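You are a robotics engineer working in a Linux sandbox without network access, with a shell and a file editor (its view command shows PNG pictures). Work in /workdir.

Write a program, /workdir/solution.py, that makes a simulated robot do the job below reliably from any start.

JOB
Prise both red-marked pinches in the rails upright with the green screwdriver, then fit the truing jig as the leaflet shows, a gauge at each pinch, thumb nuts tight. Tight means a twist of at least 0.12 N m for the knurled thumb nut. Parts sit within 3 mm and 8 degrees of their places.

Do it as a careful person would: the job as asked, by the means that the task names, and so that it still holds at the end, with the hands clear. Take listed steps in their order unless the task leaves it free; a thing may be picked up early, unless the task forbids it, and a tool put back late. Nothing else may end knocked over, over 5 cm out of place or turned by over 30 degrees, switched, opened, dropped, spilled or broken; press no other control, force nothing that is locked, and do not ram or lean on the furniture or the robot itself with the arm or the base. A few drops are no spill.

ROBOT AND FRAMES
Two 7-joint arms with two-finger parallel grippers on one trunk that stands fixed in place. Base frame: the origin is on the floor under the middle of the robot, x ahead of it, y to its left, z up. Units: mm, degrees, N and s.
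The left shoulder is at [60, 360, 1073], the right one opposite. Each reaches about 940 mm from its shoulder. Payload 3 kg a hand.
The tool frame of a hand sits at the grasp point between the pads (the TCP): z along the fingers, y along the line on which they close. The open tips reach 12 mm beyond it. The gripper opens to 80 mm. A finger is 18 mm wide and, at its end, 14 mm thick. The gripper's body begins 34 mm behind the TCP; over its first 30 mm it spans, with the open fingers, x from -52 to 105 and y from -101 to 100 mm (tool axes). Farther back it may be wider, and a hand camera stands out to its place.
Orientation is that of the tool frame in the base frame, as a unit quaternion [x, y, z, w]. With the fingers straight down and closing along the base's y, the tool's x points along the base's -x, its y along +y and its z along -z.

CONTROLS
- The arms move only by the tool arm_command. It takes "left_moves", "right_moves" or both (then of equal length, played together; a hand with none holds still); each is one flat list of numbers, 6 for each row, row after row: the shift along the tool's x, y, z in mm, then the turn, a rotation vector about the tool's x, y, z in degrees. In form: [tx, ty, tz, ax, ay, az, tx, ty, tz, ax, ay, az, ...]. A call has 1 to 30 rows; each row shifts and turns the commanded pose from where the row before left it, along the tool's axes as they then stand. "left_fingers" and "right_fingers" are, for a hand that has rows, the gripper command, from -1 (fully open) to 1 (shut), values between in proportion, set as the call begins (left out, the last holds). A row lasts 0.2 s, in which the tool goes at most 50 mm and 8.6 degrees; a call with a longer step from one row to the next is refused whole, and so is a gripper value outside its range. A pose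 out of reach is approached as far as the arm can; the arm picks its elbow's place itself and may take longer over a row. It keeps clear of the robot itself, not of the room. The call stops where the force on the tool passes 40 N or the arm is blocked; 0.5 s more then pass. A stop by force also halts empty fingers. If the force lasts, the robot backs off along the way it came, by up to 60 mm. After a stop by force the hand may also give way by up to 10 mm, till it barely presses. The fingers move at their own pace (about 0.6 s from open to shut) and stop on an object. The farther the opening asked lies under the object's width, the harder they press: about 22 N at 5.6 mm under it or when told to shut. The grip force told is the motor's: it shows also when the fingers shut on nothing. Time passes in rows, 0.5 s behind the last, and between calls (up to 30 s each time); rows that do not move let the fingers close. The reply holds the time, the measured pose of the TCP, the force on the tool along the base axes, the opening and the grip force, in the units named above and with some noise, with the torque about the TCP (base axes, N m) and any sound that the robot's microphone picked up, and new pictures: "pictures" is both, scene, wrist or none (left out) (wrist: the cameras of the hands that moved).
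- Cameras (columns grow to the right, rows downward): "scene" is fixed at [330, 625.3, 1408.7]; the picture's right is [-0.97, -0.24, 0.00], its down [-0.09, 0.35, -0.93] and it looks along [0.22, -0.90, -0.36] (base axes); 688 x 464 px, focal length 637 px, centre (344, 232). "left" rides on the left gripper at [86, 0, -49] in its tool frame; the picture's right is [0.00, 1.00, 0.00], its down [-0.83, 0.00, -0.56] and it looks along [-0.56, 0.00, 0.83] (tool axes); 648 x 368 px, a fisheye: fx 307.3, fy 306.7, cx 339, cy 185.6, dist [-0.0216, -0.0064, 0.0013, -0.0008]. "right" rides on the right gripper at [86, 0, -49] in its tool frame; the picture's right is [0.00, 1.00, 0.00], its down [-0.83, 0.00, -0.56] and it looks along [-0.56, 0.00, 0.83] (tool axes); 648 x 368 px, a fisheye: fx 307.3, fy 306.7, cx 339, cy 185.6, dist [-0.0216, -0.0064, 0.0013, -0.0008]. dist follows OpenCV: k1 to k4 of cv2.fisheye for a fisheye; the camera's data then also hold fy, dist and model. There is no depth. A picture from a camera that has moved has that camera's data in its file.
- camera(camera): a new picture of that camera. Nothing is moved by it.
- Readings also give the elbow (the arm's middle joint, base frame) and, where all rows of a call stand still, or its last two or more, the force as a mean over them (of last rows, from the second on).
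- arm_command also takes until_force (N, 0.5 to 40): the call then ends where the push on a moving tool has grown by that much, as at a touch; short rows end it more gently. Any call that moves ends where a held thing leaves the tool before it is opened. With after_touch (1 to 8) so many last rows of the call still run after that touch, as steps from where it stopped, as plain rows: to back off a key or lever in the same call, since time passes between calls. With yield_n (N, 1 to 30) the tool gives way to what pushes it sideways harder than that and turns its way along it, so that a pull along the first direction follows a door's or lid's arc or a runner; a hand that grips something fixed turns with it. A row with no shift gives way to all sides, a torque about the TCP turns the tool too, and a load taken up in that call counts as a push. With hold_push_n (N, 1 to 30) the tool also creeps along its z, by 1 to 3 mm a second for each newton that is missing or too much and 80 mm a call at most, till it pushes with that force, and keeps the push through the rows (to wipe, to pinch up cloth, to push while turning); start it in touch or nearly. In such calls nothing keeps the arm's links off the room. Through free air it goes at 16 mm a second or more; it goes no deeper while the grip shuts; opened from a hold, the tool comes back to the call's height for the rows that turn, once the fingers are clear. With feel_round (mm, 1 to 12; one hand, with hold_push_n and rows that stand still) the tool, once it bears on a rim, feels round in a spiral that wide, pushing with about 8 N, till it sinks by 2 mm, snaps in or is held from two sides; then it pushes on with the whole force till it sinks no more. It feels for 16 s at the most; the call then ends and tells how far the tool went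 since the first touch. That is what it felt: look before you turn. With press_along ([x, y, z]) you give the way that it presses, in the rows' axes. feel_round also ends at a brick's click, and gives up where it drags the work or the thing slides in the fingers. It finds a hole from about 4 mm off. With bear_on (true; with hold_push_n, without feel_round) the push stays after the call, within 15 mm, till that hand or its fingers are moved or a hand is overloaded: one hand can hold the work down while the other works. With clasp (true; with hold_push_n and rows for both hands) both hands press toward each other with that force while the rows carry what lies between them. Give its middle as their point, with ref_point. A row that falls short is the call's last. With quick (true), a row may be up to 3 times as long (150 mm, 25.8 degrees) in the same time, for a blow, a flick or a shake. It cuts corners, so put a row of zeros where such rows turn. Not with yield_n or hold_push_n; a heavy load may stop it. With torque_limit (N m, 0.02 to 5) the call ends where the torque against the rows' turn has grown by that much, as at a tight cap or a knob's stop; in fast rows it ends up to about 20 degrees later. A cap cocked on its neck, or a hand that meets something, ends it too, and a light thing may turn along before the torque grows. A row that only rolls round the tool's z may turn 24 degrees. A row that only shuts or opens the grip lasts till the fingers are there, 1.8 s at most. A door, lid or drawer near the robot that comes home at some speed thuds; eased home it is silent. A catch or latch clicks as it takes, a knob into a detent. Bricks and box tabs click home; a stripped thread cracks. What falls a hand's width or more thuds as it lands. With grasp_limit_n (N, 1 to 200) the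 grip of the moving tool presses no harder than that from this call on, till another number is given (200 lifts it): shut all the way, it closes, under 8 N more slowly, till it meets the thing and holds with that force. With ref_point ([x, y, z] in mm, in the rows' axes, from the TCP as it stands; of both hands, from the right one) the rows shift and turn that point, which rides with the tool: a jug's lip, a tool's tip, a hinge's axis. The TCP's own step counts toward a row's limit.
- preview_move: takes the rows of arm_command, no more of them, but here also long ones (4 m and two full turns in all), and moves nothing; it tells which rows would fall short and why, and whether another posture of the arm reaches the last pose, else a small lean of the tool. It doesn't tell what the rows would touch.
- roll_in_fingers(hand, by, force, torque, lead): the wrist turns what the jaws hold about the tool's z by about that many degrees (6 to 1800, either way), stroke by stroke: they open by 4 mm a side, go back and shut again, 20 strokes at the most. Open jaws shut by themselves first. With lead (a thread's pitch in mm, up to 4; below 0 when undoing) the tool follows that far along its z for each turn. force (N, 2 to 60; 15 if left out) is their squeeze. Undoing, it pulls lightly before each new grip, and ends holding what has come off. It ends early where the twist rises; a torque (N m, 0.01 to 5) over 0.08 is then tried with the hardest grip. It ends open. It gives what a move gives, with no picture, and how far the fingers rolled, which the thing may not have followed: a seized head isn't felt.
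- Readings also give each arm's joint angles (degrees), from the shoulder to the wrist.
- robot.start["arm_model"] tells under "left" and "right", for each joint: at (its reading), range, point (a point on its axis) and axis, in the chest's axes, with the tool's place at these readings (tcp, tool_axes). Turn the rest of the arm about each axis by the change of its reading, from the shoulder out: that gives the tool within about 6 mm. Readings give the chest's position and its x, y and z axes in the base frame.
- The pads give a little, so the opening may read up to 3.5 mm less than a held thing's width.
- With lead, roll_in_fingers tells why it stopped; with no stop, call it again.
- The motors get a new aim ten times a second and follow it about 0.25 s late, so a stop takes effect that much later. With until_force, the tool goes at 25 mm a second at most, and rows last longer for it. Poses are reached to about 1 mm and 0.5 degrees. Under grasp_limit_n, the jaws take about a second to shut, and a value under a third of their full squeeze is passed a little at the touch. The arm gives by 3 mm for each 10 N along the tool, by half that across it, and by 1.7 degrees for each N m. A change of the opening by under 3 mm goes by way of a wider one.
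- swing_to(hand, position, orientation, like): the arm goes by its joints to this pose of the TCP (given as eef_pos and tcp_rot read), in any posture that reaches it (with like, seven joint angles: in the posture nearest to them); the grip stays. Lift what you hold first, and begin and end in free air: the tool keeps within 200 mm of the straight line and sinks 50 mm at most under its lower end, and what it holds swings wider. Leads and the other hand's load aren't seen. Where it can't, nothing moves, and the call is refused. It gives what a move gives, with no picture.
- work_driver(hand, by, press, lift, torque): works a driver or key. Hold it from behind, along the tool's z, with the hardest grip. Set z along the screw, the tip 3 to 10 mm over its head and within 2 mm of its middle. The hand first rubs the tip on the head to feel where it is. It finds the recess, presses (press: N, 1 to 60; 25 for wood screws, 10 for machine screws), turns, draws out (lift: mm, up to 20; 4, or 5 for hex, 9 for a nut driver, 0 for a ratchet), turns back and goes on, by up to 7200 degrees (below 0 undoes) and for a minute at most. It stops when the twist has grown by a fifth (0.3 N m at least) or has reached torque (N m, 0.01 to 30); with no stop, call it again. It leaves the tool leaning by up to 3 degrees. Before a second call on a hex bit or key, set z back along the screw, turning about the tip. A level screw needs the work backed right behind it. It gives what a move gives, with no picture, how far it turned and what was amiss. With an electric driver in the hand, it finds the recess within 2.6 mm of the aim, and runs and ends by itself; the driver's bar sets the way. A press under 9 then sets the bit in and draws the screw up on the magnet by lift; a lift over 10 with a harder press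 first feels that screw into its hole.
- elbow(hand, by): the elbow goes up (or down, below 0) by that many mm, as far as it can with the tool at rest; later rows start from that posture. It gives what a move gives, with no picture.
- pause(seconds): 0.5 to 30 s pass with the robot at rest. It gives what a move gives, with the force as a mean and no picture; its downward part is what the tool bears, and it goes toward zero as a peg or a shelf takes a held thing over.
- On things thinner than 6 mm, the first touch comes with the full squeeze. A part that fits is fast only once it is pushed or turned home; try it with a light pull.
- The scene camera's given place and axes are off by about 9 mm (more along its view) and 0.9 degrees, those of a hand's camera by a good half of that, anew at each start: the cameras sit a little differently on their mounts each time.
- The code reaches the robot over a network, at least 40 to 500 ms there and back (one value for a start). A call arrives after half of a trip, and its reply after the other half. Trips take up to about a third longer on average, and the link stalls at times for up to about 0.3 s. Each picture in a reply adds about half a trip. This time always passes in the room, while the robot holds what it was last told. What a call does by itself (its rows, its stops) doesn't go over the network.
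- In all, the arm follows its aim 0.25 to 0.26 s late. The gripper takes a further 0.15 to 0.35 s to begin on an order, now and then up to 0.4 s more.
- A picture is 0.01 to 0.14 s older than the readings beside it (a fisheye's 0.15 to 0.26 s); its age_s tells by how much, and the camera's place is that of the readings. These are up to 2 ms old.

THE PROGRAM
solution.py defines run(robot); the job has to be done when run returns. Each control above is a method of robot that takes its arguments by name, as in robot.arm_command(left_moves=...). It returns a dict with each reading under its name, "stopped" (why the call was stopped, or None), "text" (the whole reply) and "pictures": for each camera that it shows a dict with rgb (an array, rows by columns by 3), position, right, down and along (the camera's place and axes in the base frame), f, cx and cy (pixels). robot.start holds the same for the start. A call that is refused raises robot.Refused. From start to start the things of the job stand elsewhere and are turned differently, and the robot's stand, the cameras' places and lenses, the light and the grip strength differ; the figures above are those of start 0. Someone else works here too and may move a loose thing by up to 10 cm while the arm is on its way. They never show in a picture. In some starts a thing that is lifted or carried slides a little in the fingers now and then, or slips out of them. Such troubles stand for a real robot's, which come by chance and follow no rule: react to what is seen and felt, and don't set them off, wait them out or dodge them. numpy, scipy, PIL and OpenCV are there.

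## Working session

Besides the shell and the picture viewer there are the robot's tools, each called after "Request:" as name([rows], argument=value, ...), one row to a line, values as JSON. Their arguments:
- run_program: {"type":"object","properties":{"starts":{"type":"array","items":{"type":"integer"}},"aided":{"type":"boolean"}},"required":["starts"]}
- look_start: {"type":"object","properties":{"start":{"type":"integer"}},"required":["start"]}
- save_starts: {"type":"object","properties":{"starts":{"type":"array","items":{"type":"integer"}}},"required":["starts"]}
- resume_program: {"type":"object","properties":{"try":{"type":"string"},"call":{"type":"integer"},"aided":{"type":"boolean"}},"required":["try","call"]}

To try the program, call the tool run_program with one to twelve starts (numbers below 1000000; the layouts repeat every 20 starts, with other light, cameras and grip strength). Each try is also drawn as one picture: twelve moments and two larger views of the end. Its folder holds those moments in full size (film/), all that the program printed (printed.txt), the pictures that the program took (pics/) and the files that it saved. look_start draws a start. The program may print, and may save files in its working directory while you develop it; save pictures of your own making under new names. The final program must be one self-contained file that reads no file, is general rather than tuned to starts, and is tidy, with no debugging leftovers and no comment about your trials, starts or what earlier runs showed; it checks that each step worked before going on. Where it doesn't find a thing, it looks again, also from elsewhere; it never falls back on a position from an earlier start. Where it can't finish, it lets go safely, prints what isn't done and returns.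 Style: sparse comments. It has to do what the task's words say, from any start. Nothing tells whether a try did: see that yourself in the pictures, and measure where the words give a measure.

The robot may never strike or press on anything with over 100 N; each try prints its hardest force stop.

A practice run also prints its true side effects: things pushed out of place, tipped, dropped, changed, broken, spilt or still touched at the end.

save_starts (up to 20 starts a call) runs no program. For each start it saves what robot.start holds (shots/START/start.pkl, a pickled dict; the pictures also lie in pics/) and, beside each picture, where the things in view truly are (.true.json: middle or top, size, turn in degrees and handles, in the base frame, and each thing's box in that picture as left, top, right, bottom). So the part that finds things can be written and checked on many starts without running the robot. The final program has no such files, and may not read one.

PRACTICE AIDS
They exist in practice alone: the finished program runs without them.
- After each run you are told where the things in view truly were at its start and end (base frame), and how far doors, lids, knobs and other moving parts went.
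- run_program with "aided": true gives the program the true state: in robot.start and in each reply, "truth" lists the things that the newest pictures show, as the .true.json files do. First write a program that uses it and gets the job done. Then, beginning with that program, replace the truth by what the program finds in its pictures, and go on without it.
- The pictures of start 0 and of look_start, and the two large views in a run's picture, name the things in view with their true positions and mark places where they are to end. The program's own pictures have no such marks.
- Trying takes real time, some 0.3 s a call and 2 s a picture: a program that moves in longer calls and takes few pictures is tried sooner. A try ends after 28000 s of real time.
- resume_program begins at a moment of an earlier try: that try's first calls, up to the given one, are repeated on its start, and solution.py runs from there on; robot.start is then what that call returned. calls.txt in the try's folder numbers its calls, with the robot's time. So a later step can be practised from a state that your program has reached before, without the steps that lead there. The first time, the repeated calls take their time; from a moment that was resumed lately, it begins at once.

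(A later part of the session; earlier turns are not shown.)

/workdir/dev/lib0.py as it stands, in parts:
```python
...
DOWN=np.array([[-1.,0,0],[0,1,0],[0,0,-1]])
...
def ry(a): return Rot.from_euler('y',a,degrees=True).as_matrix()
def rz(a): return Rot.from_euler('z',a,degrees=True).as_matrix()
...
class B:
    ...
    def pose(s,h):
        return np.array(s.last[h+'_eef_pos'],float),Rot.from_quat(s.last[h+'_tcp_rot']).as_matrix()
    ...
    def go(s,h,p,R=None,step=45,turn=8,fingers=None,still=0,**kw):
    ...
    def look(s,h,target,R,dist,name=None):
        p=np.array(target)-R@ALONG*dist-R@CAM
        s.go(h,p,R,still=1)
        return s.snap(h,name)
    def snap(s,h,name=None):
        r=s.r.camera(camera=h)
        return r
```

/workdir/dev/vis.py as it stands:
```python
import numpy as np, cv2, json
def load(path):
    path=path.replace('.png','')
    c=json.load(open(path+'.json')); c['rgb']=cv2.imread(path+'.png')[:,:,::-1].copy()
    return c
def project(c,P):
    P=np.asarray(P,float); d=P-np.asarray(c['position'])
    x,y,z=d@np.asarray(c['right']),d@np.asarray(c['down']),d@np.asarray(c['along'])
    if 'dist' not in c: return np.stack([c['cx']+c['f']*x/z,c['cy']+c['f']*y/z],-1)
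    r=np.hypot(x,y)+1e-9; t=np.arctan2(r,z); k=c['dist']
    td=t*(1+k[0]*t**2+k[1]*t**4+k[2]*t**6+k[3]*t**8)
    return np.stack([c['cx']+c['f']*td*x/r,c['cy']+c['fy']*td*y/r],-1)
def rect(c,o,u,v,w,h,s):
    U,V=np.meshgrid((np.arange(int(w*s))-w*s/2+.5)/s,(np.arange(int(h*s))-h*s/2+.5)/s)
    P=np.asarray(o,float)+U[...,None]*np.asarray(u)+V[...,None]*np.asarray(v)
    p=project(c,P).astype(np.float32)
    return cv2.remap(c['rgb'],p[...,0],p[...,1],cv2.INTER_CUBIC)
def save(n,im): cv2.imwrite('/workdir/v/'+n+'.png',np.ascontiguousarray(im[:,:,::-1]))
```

View /workdir/v/a.png

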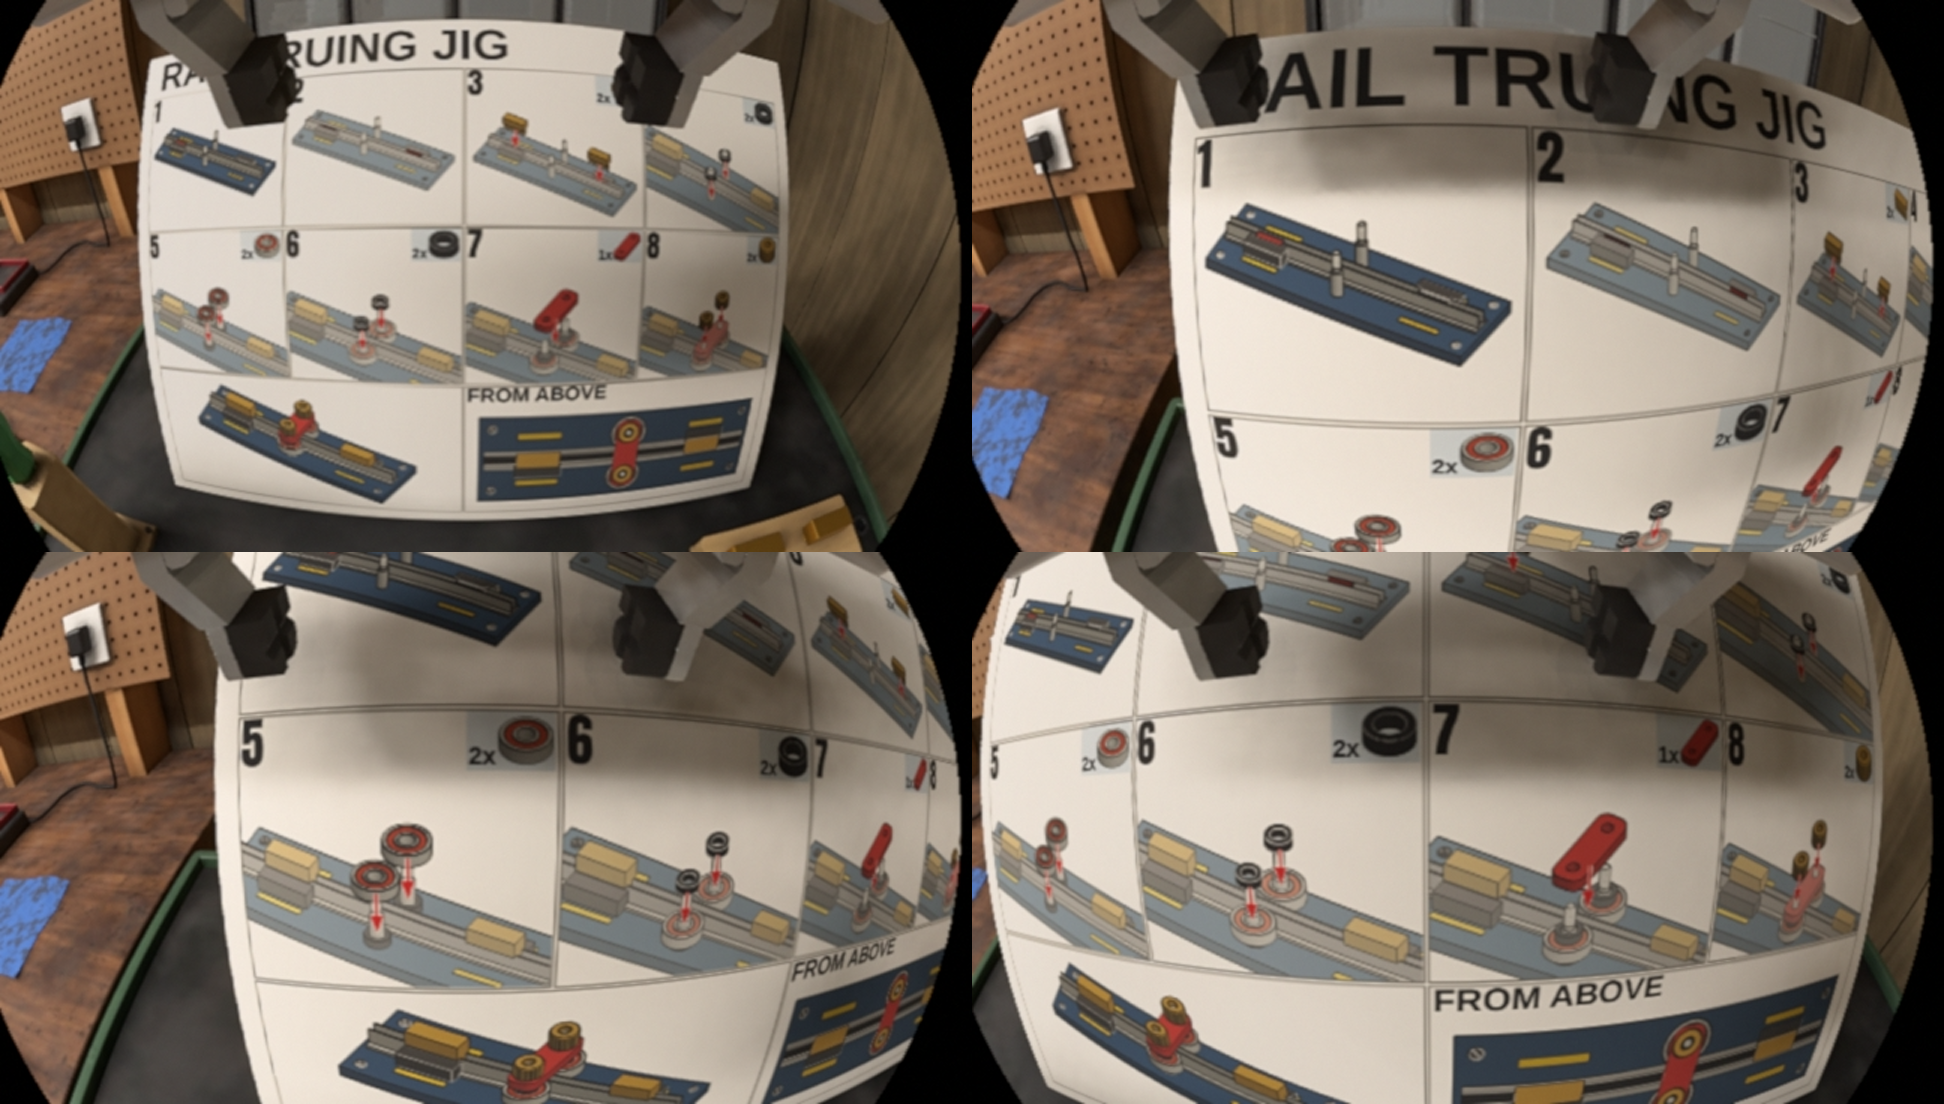

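View /workdir/v/b.png

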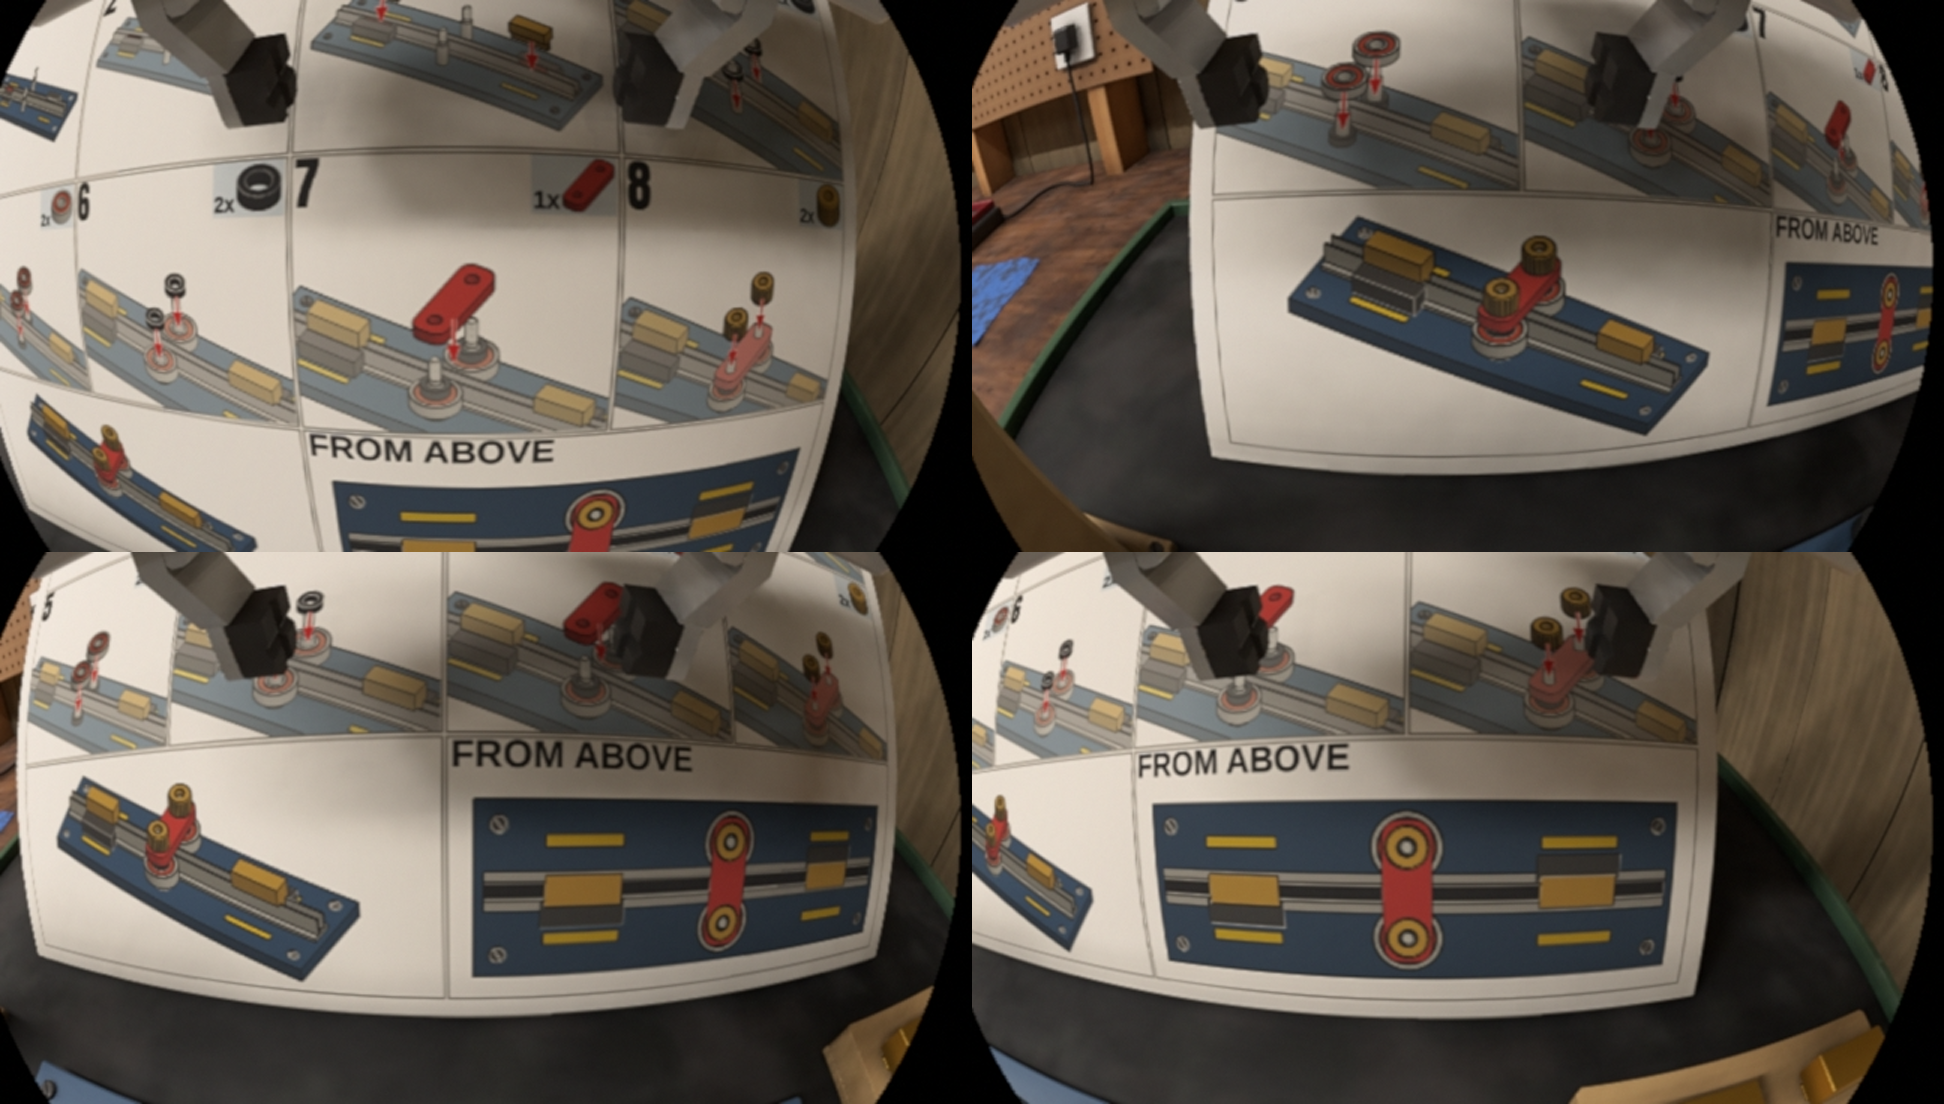

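View /workdir/v/c.png

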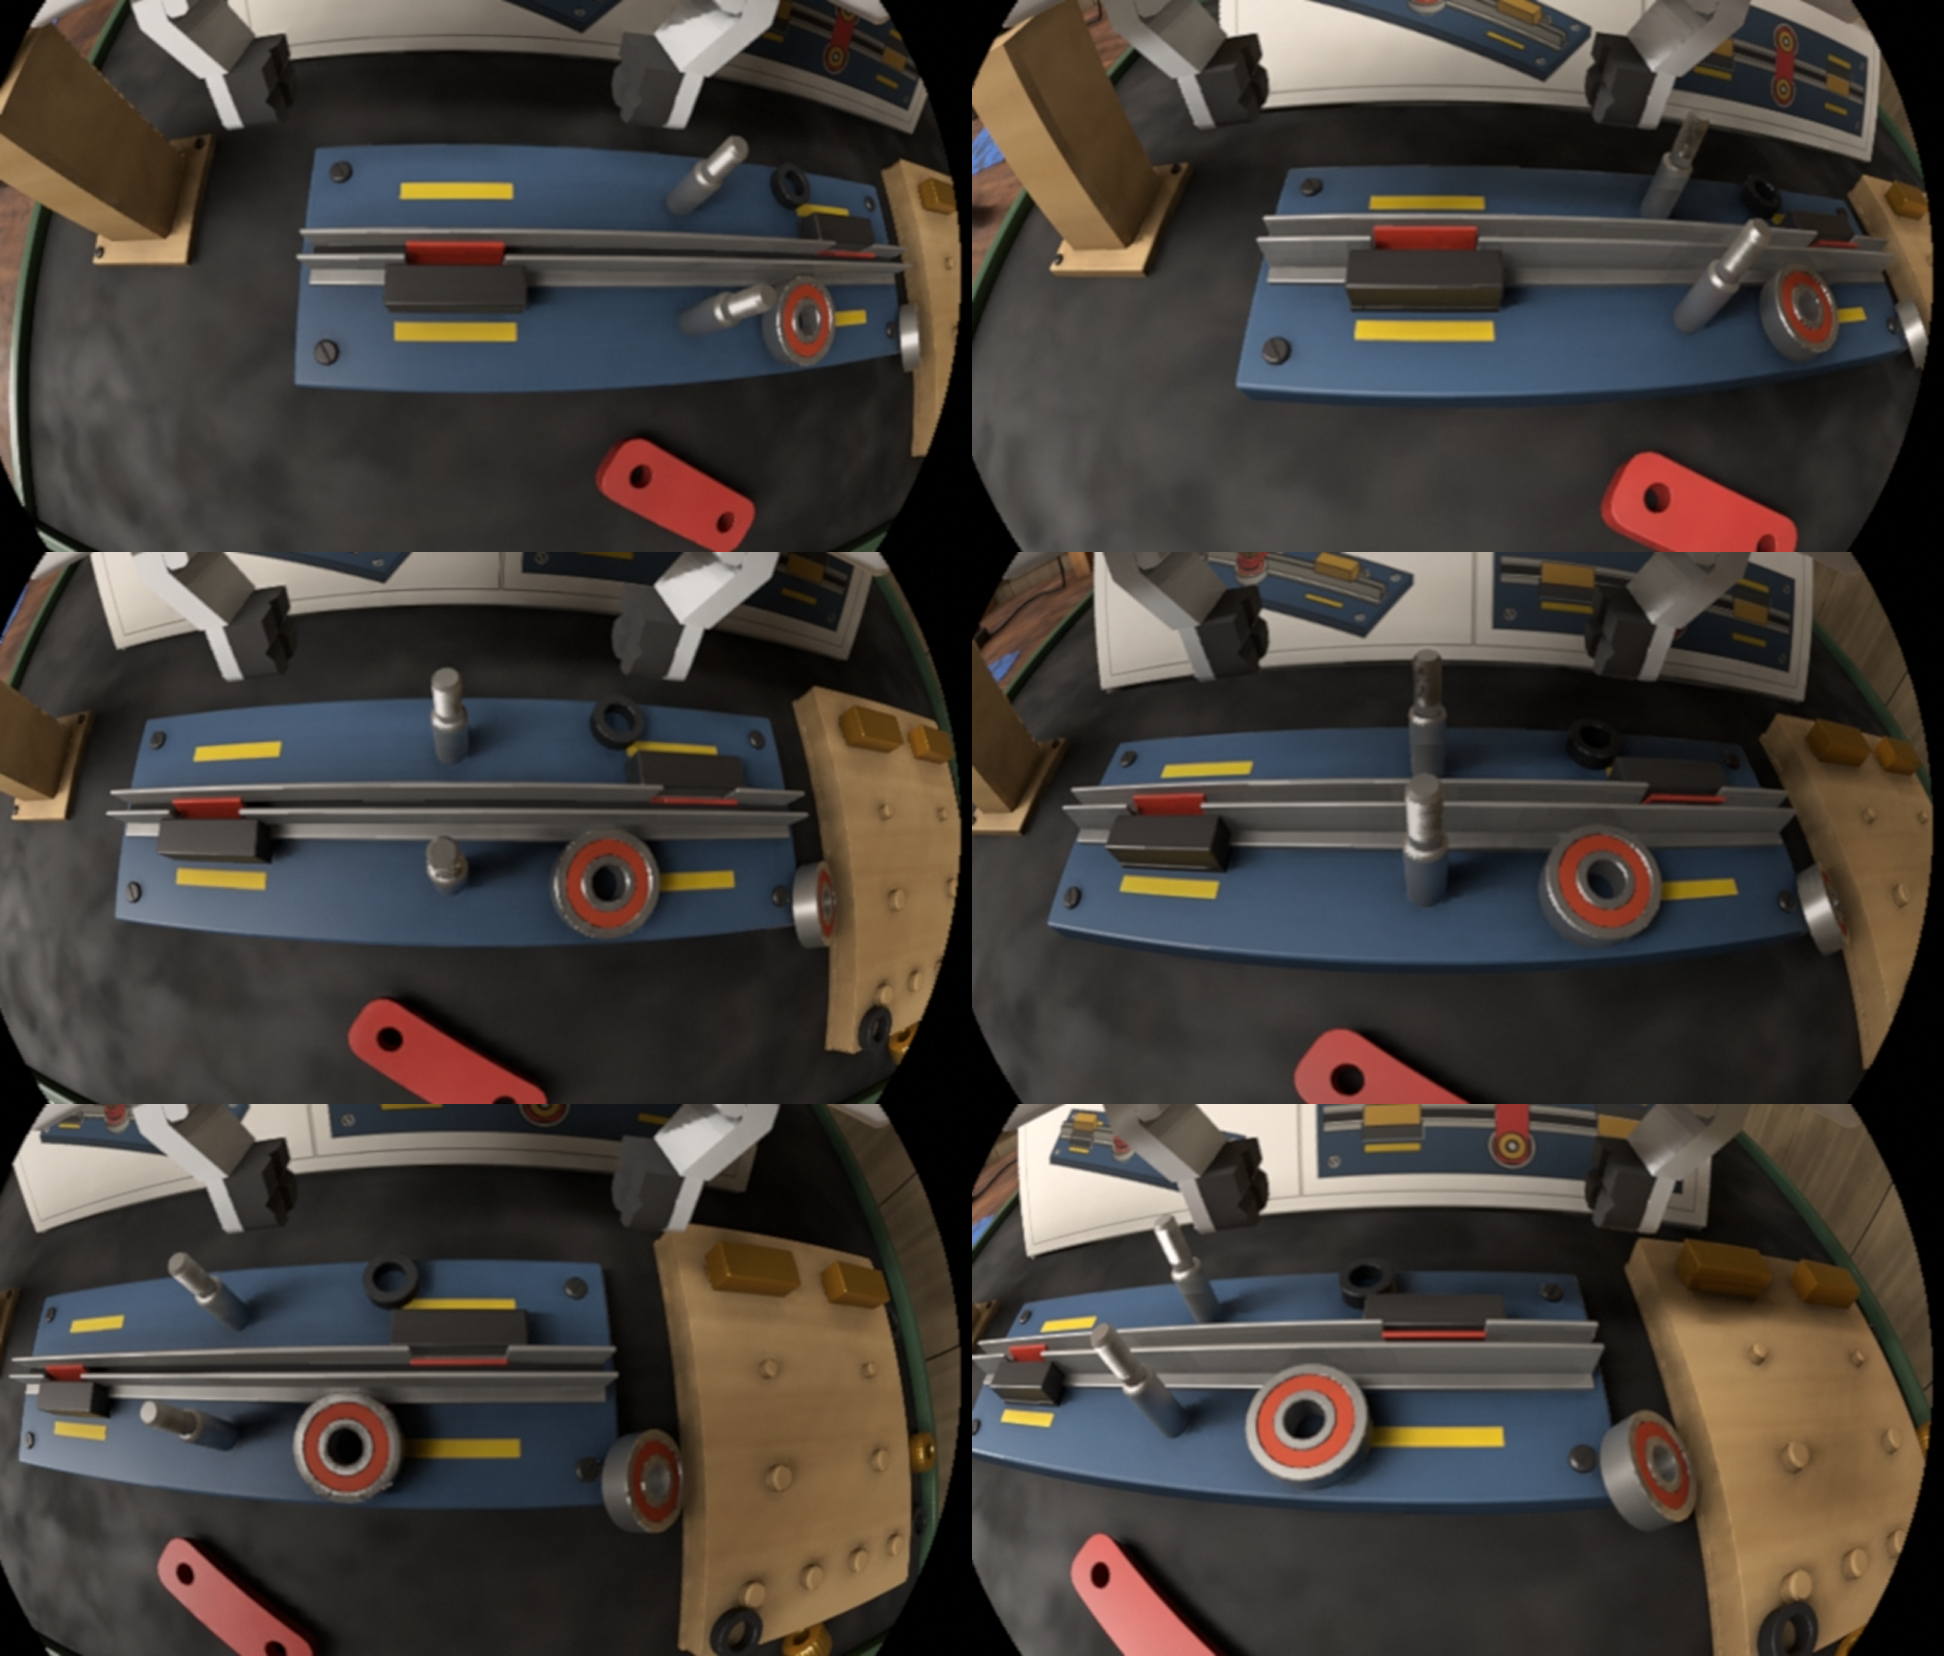

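```bash
cd /workdir; cat dev/lib0.py > solution.py; cat >> solution.py <<'E'
def run(robot):
    import time
    b=B(robot)
    h='left'
    b.go('right',[400,-450,1300])
    R=ry(20)@DOWN
    b.go(h,[520,0,1250],R)
    b.look(h,[590,0,975],R,190)
    print(b.last['text'])
    def small(row,n=1):
        r=robot.arm_command(left_moves=list(row)*n); b.last=r
        print(row,n,r['left_eef_pos'],np.degrees(Rot.from_matrix(R.T@b.pose(h)[1]).as_rotvec()).round(2),r['time_s'])
    for i in range(3): small([0]*6)
    for i in range(6): small([0,.5,0,0,0,0])
    for i in range(6): small([0,-.5,0,0,0,0])
    for i in range(4): small([0,2,0,0,0,0])
    for i in range(4): small([0,-2,0,0,0,0])
    for i in range(3): small([0,0,0,0,0,0],5)
    for yaw,t,d,y in [(0,34,170,0),(0,0,170,0),(-45,20,170,0),(-90,20,170,0),(-90,0,170,0),(-90,34,150,60),(45,20,170,0),(90,20,170,0),(90,0,170,0),(90,30,150,-60)]:
        Rr=rz(yaw)@ry(t)@DOWN
        b.go(h,[560,0,1130],Rr)
        b.look(h,[590,y,975],Rr,d)
    b.go(h,[500,0,1250],DOWN)
    b.go(h,[450,-20,1250],DOWN)
    # the left hand seen by the right
    tgt=np.array([450,-20,1265.])
    Rr=rz(90)@ry(-56)@DOWN
    b.look('right',tgt,Rr,290)
    b.go(h,[450,-20,1250],rz(-45)@DOWN,still=1); b.snap('right')
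    b.go(h,[450,-20,1250],rz(-90)@DOWN,still=1); b.snap('right')
    b.look('right',tgt-[0,0,15],Rr,190)
    b.go(h,[450,-20,1250],rz(-90)@DOWN,still=5,fingers=0.5); b.snap('right'); b.snap('left')
    b.go(h,[450,-20,1250],rz(-90)@DOWN,still=5,fingers=1); b.snap('right'); b.snap('left')
    print(robot.preview_move(left_moves=[0,0,-600,0,0,0]))
E
```

```text
(no output)
```

Request:
run_program(starts=[0])

```text
start 0: the program ran to its end; ended at 78 s after 77 calls; force stops 0; side effects: none; picture: runs/004_start0/film.png
truly, at the start (base frame, mm): groove gauge middle [630.0, -203.0, 979.0], turned -90.0 degrees; groove gauge middle [630.0, -273.0, 979.0], turned -90.0 degrees; spacer middle [507.0, -335.0, 964.0], turned -8.0 degrees; spacer middle [622.0, -327.0, 964.0], turned -18.0 degrees; ball roller middle [564.0, -50.0, 979.0], turned -6.0 degrees; ball roller middle [552.0, -149.0, 973.0], turned -148.0 degrees; spacer middle [624.0, -61.0, 976.0], turned -53.0 degrees; spacer middle [492.0, -183.0, 983.0], turned 177.0 degrees; roller bridge middle [500.0, 1.0, 964.0], turned 147.0 degrees; knurled thumb nut middle [470.0, -235.0, 971.0], turned -50.0 degrees; knurled thumb nut middle [547.0, -338.0, 967.0], turned -14.0 degrees; green flat screwdriver middle [620.0, 225.0, 1070.0], turned 47.0 degrees; near pinched rail middle [588.0, 85.0, 982.0], turned to 18.0 degrees (shut -2.0, open 24.0); far pinched rail middle [592.0, -85.0, 982.0], turned to 18.0 degrees (shut -2.0, open 24.0); jig parts board middle [568.0, -238.0, 972.0], turned -90.0 degrees; jig leaflet middle [785.0, -20.0, 1093.0], turned -90.0 degrees
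truly, at the end (base frame, mm): groove gauge middle [630.0, -203.0, 979.0], turned -90.0 degrees; groove gauge middle [630.0, -273.0, 979.0], turned -90.0 degrees; spacer middle [507.0, -335.0, 964.0], turned -8.0 degrees; spacer middle [622.0, -327.0, 964.0], turned -18.0 degrees; ball roller middle [564.0, -50.0, 979.0], turned -6.0 degrees; ball roller middle [552.0, -149.0, 973.0], turned -148.0 degrees; spacer middle [624.0, -61.0, 976.0], turned -53.0 degrees; spacer middle [492.0, -183.0, 983.0], turned 177.0 degrees; roller bridge middle [500.0, 1.0, 964.0], turned 147.0 degrees; knurled thumb nut middle [470.0, -235.0, 971.0], turned -50.0 degrees; knurled thumb nut middle [547.0, -338.0, 967.0], turned -14.0 degrees; far pinched rail middle [592.0, -85.0, 982.0], turned to 18.0 degrees (shut -2.0, open 24.0); near pinched rail middle [588.0, 85.0, 982.0], turned to 18.0 degrees (shut -2.0, open 24.0); green flat screwdriver middle [620.0, 225.0, 1070.0], turned 47.0 degrees; jig parts board middle [568.0, -238.0, 972.0], turned -90.0 degrees; jig leaflet middle [785.0, -20.0, 1093.0], turned -90.0 degrees
truly, parts that move: near pinched rail turns from -2 (shut) to 24 (open) degrees: 18 at the start, 18 to 18 on the way, 18 at the end; far pinched rail turns from -2 (shut) to 24 (open) degrees: 18 at the start, 18 to 18 on the way, 18 at the end; top tool cabinet drawer slides from 0 (shut) to 375 (open) mm: 0 at the start, 0 to 0 on the way, 0 at the end
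6 1063.8] rot err [-0.2 -0.  -0. ] F [0.5, -0.8, 0.0] T [-0.02, 0.01, 0.0] open 79.9 t 50.9
left go [ 560.    0. 1130.] -> [5.6040e+02 6.0000e-01 1.1312e+03] rot err [0.1 0.  0.2] F [0.5, 0.4, -0.3] T [0.01, 0.04, -0.06] open 79.9 t 52.8
left go [ 590.    22.2 1064.3] -> [ 591.5   21.4 1065.1] rot err [ 0.1 -0.   0.1] F [0.1, 0.1, 0.4] T [-0.04, 0.02, -0.03] open 79.9 t 54.0
left go [ 560.    0. 1130.] -> [ 559.4    1.7 1130.1] rot err [ 0.2 -0.  -0. ] F [0.7, 0.1, -0.2] T [0.0, 0.02, 0.0] open 79.9 t 55.8
left go [ 590.    -9.7 1066.5] -> [ 591.3  -11.5 1065.3] rot err [-0.2  0.   0.1] F [1.0, 0.1, 0.2] T [-0.03, 0.01, -0.03] open 79.9 t 57.0
left go [ 560.    0. 1130.] -> [ 5.589e+02 -5.000e-01  1.131e+03] rot err [ 0.2 -0.  -0.1] F [-0.2, -0.8, -0.3] T [0.0, 0.02, 0.01] open 79.9 t 58.5
left go [ 590.   -21.1 1039.2] -> [ 589.9  -21.5 1037.4] rot err [-0.4 -0.   0.2] F [-0.1, 0.5, -1.0] T [-0.02, -0.04, 0.01] open 79.9 t 59.8
left go [ 500.    0. 1250.] -> [ 498.6    2.  1250.2] rot err [ 0.  -0.1  0.1] F [-0.1, -0.3, -0.7] T [0.02, 0.02, -0.02] open 79.9 t 62.9
left go [ 450.  -20. 1250.] -> [ 450.3  -20.  1250.1] rot err [-0.1 -0.1 -0.2] F [0.1, 0.3, 0.2] T [-0.02, -0.04, -0.02] open 79.9 t 63.9
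STOPPED stopped in row 12 (right hand): the arm was blocked; the commanded pose is now the measured one
right go [ 450.  -221.3 1307.6] -> [ 439.7 -276.2 1305.5] rot err [10.1 10.2 18.6] F [-0.1, 0.7, 0.1] T [0.0, 0.02, 0.0] open 80.3 t 67.5
left go [ 450.  -20. 1250.] -> [ 449.9  -20.2 1250.7] rot err [ 0.1 -0.   0.1] F [1.1, 0.4, -0.5] T [0.01, 0.01, 0.0] open 79.9 t 69.6
left go [ 450.  -20. 1250.] -> [ 451.   -19.5 1249.3] rot err [ 0.2  0.1 -0.1] F [-0.1, -0.2, 0.7] T [0.04, 0.0, -0.02] open 79.9 t 71.7
right go [ 450.  -121.3 1293.1] -> [ 450.2 -122.8 1293.2] rot err [-0.1 -0.2 -0.1] F [-0.1, 0.6, -0.8] T [-0.02, 0.0, -0.02] open 80.3 t 73.5
left go [ 450.  -20. 1250.] -> [ 449.   -19.9 1249.6] rot err [-0.2  0.2  0.1] F [0.5, 0.9, -0.1] T [-0.01, 0.0, -0.01] open 19.7 t 75.4
left go [ 450.  -20. 1250.] -> [ 450.4  -20.5 1250.7] rot err [-0.2  0.2  0.1] F [-0.6, -0.5, -0.4] T [-0.02, 0.04, -0.01] open 0.0 t 77.3
{'stopped': None, 'text': 'left hand would fall short: row 1 (row 1: the arm is stretched; short by 429.0 mm and 0.0 degrees; no clear posture reaches the last pose from here)', 'left hand would fall short': 'row 1 (row 1: the arm is stretched; short by 429.0 mm and 0.0 degrees; no clear posture reaches the last pose from here)', 'pictures': {}}
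```

```bash
cd /workdir; d=$(ls -d runs/* | tail -1); echo $d; cut -c1-300 $d/printed.txt; ls $d/pics/*png
```

```text
runs/004_start0
right go [ 400. -450. 1300.] -> [ 397.9 -449.1 1300.6] rot err [-0.2  0.   0. ] F [-0.2, 1.2, 0.4] T [-0.04, 0.01, -0.02] open 80.3 t 1.1
left go [ 520.    0. 1250.] -> [ 520.1   -1.8 1253.3] rot err [-0.2 -0.2  0.2] F [0.4, -0.6, -0.2] T [-0.01, 0.03, 0.0] open 79.9 t 3.0
left go [ 607.3    0.  1083.7] -> [ 608.4    2.8 1078.5] rot err [ 0.1  0.3 -0.1] F [0.2, -0.8, -0.9] T [0.04, 0.03, -0.02] open 79.9 t 4.8
time_s: 4.8
left_eef_pos: [608.4, 2.8, 1078.5]
left_tcp_rot: [-0.001, 0.984, -0.001, -0.176]
left_contact_force: [0.2, -0.8, -0.9]
left_wrist_torque: [0.04, 0.03, -0.02]
left_opening: 79.9
left_finger_force: 0.1
left_joint angles: [24.8, 32.5, 7.3, 69.4, 6.7, 95.6, 31.3]
left_elbow: [272.0, 248.8, 1296.6]
right_eef_pos: [398.0, -449.5, 1300.5]
right_tcp_rot: [0.0, 1.0, 0.0, 0.0]
right_contact_force: [-1.0, 0.4, -0.7]
right_wrist_torque: [0.0, 0.03, -0.02]
right_opening: 80.3
right_finger_force: 0.1
right_joint angles: [3.0, -35.3, -11.4, 117.5, -6.6, 97.3, -7.2]
right_elbow: [-57.2, -382.7, 1379.3]
left joints allow a turn about the tool's z of: [260.0, -90.0]
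chest position: [0.2, -0.1, 1073.1]
chest axes: [[1.0, 0.0, -0.0001], [0.0, 1.0, 0.0], [0.0001, 0.0, 1.0]]
[0, 0, 0, 0, 0, 0] 1 [608.4, 1.5, 1078.2] [ 0.13  0.17 -0.09] 6.4
[0, 0, 0, 0, 0, 0] 1 [608.4, 1.5, 1078.3] [ 0.13  0.17 -0.09] 7.2
[0, 0, 0, 0, 0, 0] 1 [608.4, 1.5, 1078.3] [ 0.13  0.17 -0.09] 8.0
[0, 0.5, 0, 0, 0, 0] 1 [608.0, 2.7, 1078.4] [ 0.13  0.17 -0.09] 8.8
[0, 0.5, 0, 0, 0, 0] 1 [606.8, 3.2, 1079.9] [ 0.13  0.15 -0.09] 9.5
[0, 0.5, 0, 0, 0, 0] 1 [607.5, 2.9, 1079.3] [ 0.13  0.17 -0.09] 10.3
[0, 0.5, 0, 0, 0, 0] 1 [607.3, 3.7, 1079.1] [ 0.13  0.17 -0.09] 11.1
[0, 0.5, 0, 0, 0, 0] 1 [607.0, 4.4, 1080.1] [ 0.13  0.17 -0.09] 11.8
[0, 0.5, 0, 0, 0, 0] 1 [606.8, 5.4, 1079.8] [ 0.13  0.17 -0.09] 12.6
[0, -0.5, 0, 0, 0, 0] 1 [606.8, 5.4, 1079.6] [ 0.13  0.17 -0.09] 13.4
[0, -0.5, 0, 0, 0, 0] 1 [607.0, 4.2, 1079.5] [ 0.13  0.17 -0.09] 14.2
[0, -0.5, 0, 0, 0, 0] 1 [606.1, 4.1, 1080.5] [ 0.13  0.17 -0.09] 14.9
[0, -0.5, 0, 0, 0, 0] 1 [606.6, 2.8, 1080.3] [ 0.13  0.17 -0.09] 15.8
[0, -0.5, 0, 0, 0, 0] 1 [606.1, 2.9, 1080.1] [ 0.13  0.17 -0.09] 16.6
[0, -0.5, 0, 0, 0, 0] 1 [606.2, 2.9, 1080.0] [ 0.13  0.17 -0.09] 17.4
[0, 2, 0, 0, 0, 0] 1 [605.8, 3.8, 1080.1] [ 0.13  0.17 -0.09] 18.2
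[0, 2, 0, 0, 0, 0] 1 [606.5, 5.6, 1079.6] [ 0.13  0.17 -0.09] 19.0
[0, 2, 0, 0, 0, 0] 1 [605.9, 7.6, 1079.6] [ 0.13  0.17 -0.09] 19.8
[0, 2, 0, 0, 0, 0] 1 [606.4, 9.7, 1079.8] [ 0.13  0.17 -0.09] 20.5
[0, -2, 0, 0, 0, 0] 1 [606.2, 6.8, 1080.1] [ 0.13  0.17 -0.09] 21.3
[0, -2, 0, 0, 0, 0] 1 [606.7, 6.0, 1080.3] [ 0.13  0.17 -0.09] 22.1
[0, -2, 0, 0, 0, 0] 1 [606.2, 4.0, 1080.1] [ 0.13  0.17 -0.09] 22.9
[0, -2, 0, 0, 0, 0] 1 [605.7, 1.7, 1079.8] [ 0.13  0.17 -0.09] 23.6
[0, 0, 0, 0, 0, 0] 5 [605.8, 1.7, 1079.9] [ 0.13  0.17 -0.09] 25.2
[0, 0, 0, 0, 0, 0] 5 [605.8, 1.7, 1079.9] [ 0.13  0.17 -0.09] 26.8
[0, 0, 0, 0, 0, 0] 5 [605.8, 1.7, 1079.9] [ 0.13  0.17 -0.09] 28.4
left go [ 560.    0. 1130.] -> [5.608e+02 8.000e-01 1.129e+03] rot err [ 0.2 -0.2 -0.2] F [-0.3, 0.3, 0.3] T [0.01, 0.05, -0.02] open 79.9 t 29.3
left go [ 633.1    0.  1056.3] -> [ 618.6    1.2 1070.1] rot err [-0.2  0.1  0.2] F [0.2, 0.5, -0.9] T [0.03, 0.01, 0.02] open 79.9 t 30.6
left go [ 560.    0. 1130.] -> [ 561.3   -2.6 1129.6] rot err [-0.1  0.1 -0.1] F [0.7, -0.8, -0.7] T [0.0, 0.04, 0.01] open 79.9 t 32.4
left go [ 580.3    0.  1066.5] -> [5.805e+02 9.000e-01 1.068e+03] rot err [-0.1  0.2 -0.1] F [0.0, 0.8, 0.0] T [0.03, 0.02, -0.04] open 79.9 t 33.6
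left go [ 560.    0. 1130.] -> [ 558.     1.5 1129.3] rot err [-0.1 -0.2  0.3] F [0.7, 0.8, -0.2] T [-0.01, 0.02, 0.03] open 79.9 t 35.7
left go [ 605.7  -15.7 1064.3] -> [ 603.7  -16.6 1065.6] rot err [ 0.  -0.1  0.1] F [1.1, -0.8, -0.4] T [0.02, 0.02, 0.01] open 79.9 t 36.8
left go [ 560.    0. 1130.] -> [ 5.6230e+02 -6.0000e-01  1.1273e+03] rot err [ 0.1 -0.1 -0.4] F [0.1, 0.2, -0.5] T [0.01, 0.04, 0.0] open 79.9 t 38.9
left go [ 590.   -22.2 1064.3] -> [ 589.6  -22.4 1065.2] rot err [0.1 0.5 0.1] F [-0.1, 0.9, -0.6] T [0.0, 0.01, 0.01] open 79.9 t 40.0
left go [ 560.    0. 1130.] -> [ 5.5970e+02 -7.0000e-01  1.1275e+03] rot err [-0.2 -0.3 -0.2] F [2.2, -0.4, 0.5] T [-0.01, 0.04, -0.02] open 79.9 t 41.3
left go [ 590.     9.7 1066.5] -> [ 589.9   11.2 1066.9] rot err [ 0.1 -0.2  0.3] F [-0.4, 0.0, -0.2] T [0.02, -0.01, 0.01] open 79.9 t 42.5
left go [ 560.    0. 1130.] -> [5.6010e+02 2.0000e-01 1.1319e+03] rot err [ 0.2  0.1 -0.3] F [-0.2, -0.2, 0.3] T [0.01, 0.0, -0.01] open 79.9 t 44.3
left go [ 590.    16.8 1036.3] -> [ 589.1   17.6 1036.8] rot err [-0.1  0.2  0.2] F [0.4, 0.3, -0.6] T [-0.01, -0.02, -0.03] open 79.9 t 45.7
left go [ 560.    0. 1130.] -> [ 560.8   -1.2 1128.9] rot err [ 0.3  0.2 -0.2] F [0.4, 0.0, -0.7] T [0.01, 0.02, -0.03] open 79.9 t 49.8
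left go [ 605.7   15.7 1064.3] -> [ 605.6   15.6 1063.8] rot err [-0.2 -0.  -0. ] F [0.5, -0.8, 0.0] T [-0.02, 0.01, 0.0] open 79.9 t 50.9
left go [ 560.    0. 1130.] -> [5.6040e+02 6.0000e-01 1.1312e+03] rot err [0.1 0.  0.2] F [0.5, 0.4, -0.3] T [0.01, 0.04, -0.06] open 79.9 t 52.8
left go [ 590.    22.2 1064.3] -> [ 591.5   21.4 1065.1] rot err [ 0.1 -0.   0.1] F [0.1, 0.1, 0.4] T [-0.04, 0.02, -0.03] open 79.9 t 54.0
left go [ 560.    0. 1130.] -> [ 559.4    1.7 1130.1] rot err [ 0.2 -0.  -0. ] F [0.7, 0.1, -0.2] T [0.0, 0.02, 0.0] open 79.9 t 55.8
left go [ 590.    -9.7 1066.5] -> [ 591.3  -11.5 1065.3] rot err [-0.2  0.   0.1] F [1.0, 0.1, 0.2] T [-0.03, 0.01, -0.03] open 79.9 t 57.0
left go [ 560.    0. 1130.] -> [ 5.589e+02 -5.000e-01  1.131e+03] rot err [ 0.2 -0.  -0.1] F [-0.2, -0.8, -0.3] T [0.0, 0.02, 0.01] open 79.9 t 58.5
left go [ 590.   -21.1 1039.2] -> [ 589.9  -21.5 1037.4] rot err [-0.4 -0.   0.2] F [-0.1, 0.5, -1.0] T [-0.02, -0.04, 0.01] open 79.9 t 59.8
left go [ 500.    0. 1250.] -> [ 498.6    2.  1250.2] rot err [ 0.  -0.1  0.1] F [-0.1, -0.3, -0.7] T [0.02, 0.02, -0.02] open 79.9 t 62.9
left go [ 450.  -20. 1250.] -> [ 450.3  -20.  1250.1] rot err [-0.1 -0.1 -0.2] F [0.1, 0.3, 0.2] T [-0.02, -0.04, -0.02] open 79.9 t 63.9
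STOPPED stopped in row 12 (right hand): the arm was blocked; the commanded pose is now the measured one
right go [ 450.  -221.3 1307.6] -> [ 439.7 -276.2 1305.5] rot err [10.1 10.2 18.6] F [-0.1, 0.7, 0.1] T [0.0, 0.02, 0.0] open 80.3 t 67.5
left go [ 450.  -20. 1250.] -> [ 449.9  -20.2 1250.7] rot err [ 0.1 -0.   0.1] F [1.1, 0.4, -0.5] T [0.01, 0.01, 0.0] open 79.9 t 69.6
left go [ 450.  -20. 1250.] -> [ 451.   -19.5 1249.3] rot err [ 0.2  0.1 -0.1] F [-0.1, -0.2, 0.7] T [0.04, 0.0, -0.02] open 79.9 t 71.7
right go [ 450.  -121.3 1293.1] -> [ 450.2 -122.8 1293.2] rot err [-0.1 -0.2 -0.1] F [-0.1, 0.6, -0.8] T [-0.02, 0.0, -0.02] open 80.3 t 73.5
left go [ 450.  -20. 1250.] -> [ 449.   -19.9 1249.6] rot err [-0.2  0.2  0.1] F [0.5, 0.9, -0.1] T [-0.01, 0.0, -0.01] open 19.7 t 75.4
left go [ 450.  -20. 1250.] -> [ 450.4  -20.5 1250.7] rot err [-0.2  0.2  0.1] F [-0.6, -0.5, -0.4] T [-0.02, 0.04, -0.01] open 0.0 t 77.3
{'stopped': None, 'text': 'left hand would fall short: row 1 (row 1: the arm is stretched; short by 429.0 mm and 0.0 degrees; no clear posture reaches the last pose from here)', 'left hand would fall short': 'row 1 (row 1: the arm is stretched; short by 429.0 mm and 0.0 degrees; no clear posture rea
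runs/004_start0/pics/000_left.png
runs/004_start0/pics/000_right.png
runs/004_start0/pics/000_scene.png
runs/004_start0/pics/004_left.png
runs/004_start0/pics/038_left.png
runs/004_start0/pics/042_left.png
runs/004_start0/pics/045_left.png
runs/004_start0/pics/049_left.png
runs/004_start0/pics/052_left.png
runs/004_start0/pics/056_left.png
runs/004_start0/pics/060_left.png
runs/004_start0/pics/063_left.png
runs/004_start0/pics/067_left.png
runs/004_start0/pics/070_left.png
runs/004_start0/pics/075_right.png
runs/004_start0/pics/078_right.png
runs/004_start0/pics/080_right.png
runs/004_start0/pics/082_right.png
runs/004_start0/pics/085_right.png
runs/004_start0/pics/086_left.png
runs/004_start0/pics/088_right.png
runs/004_start0/pics/089_left.png
```

```bash
cd /workdir; python3 -c "
import sys; sys.path.insert(0,'dev')
from vis import *
d='runs/004_start0/pics/'
ims=[np.rot90(load(d+n)['rgb'],2) for n in '075_right 080_right 082_right 085_right 086_left 089_left'.split()]
ims=[cv2.resize(i,None,fx=1.5,fy=1.5,interpolation=cv2.INTER_CUBIC) for i in ims]
save('a',np.vstack([np.hstack(ims[i:i+2]) for i in range(0,6,2)]))
"
```

```text
(no output)
```

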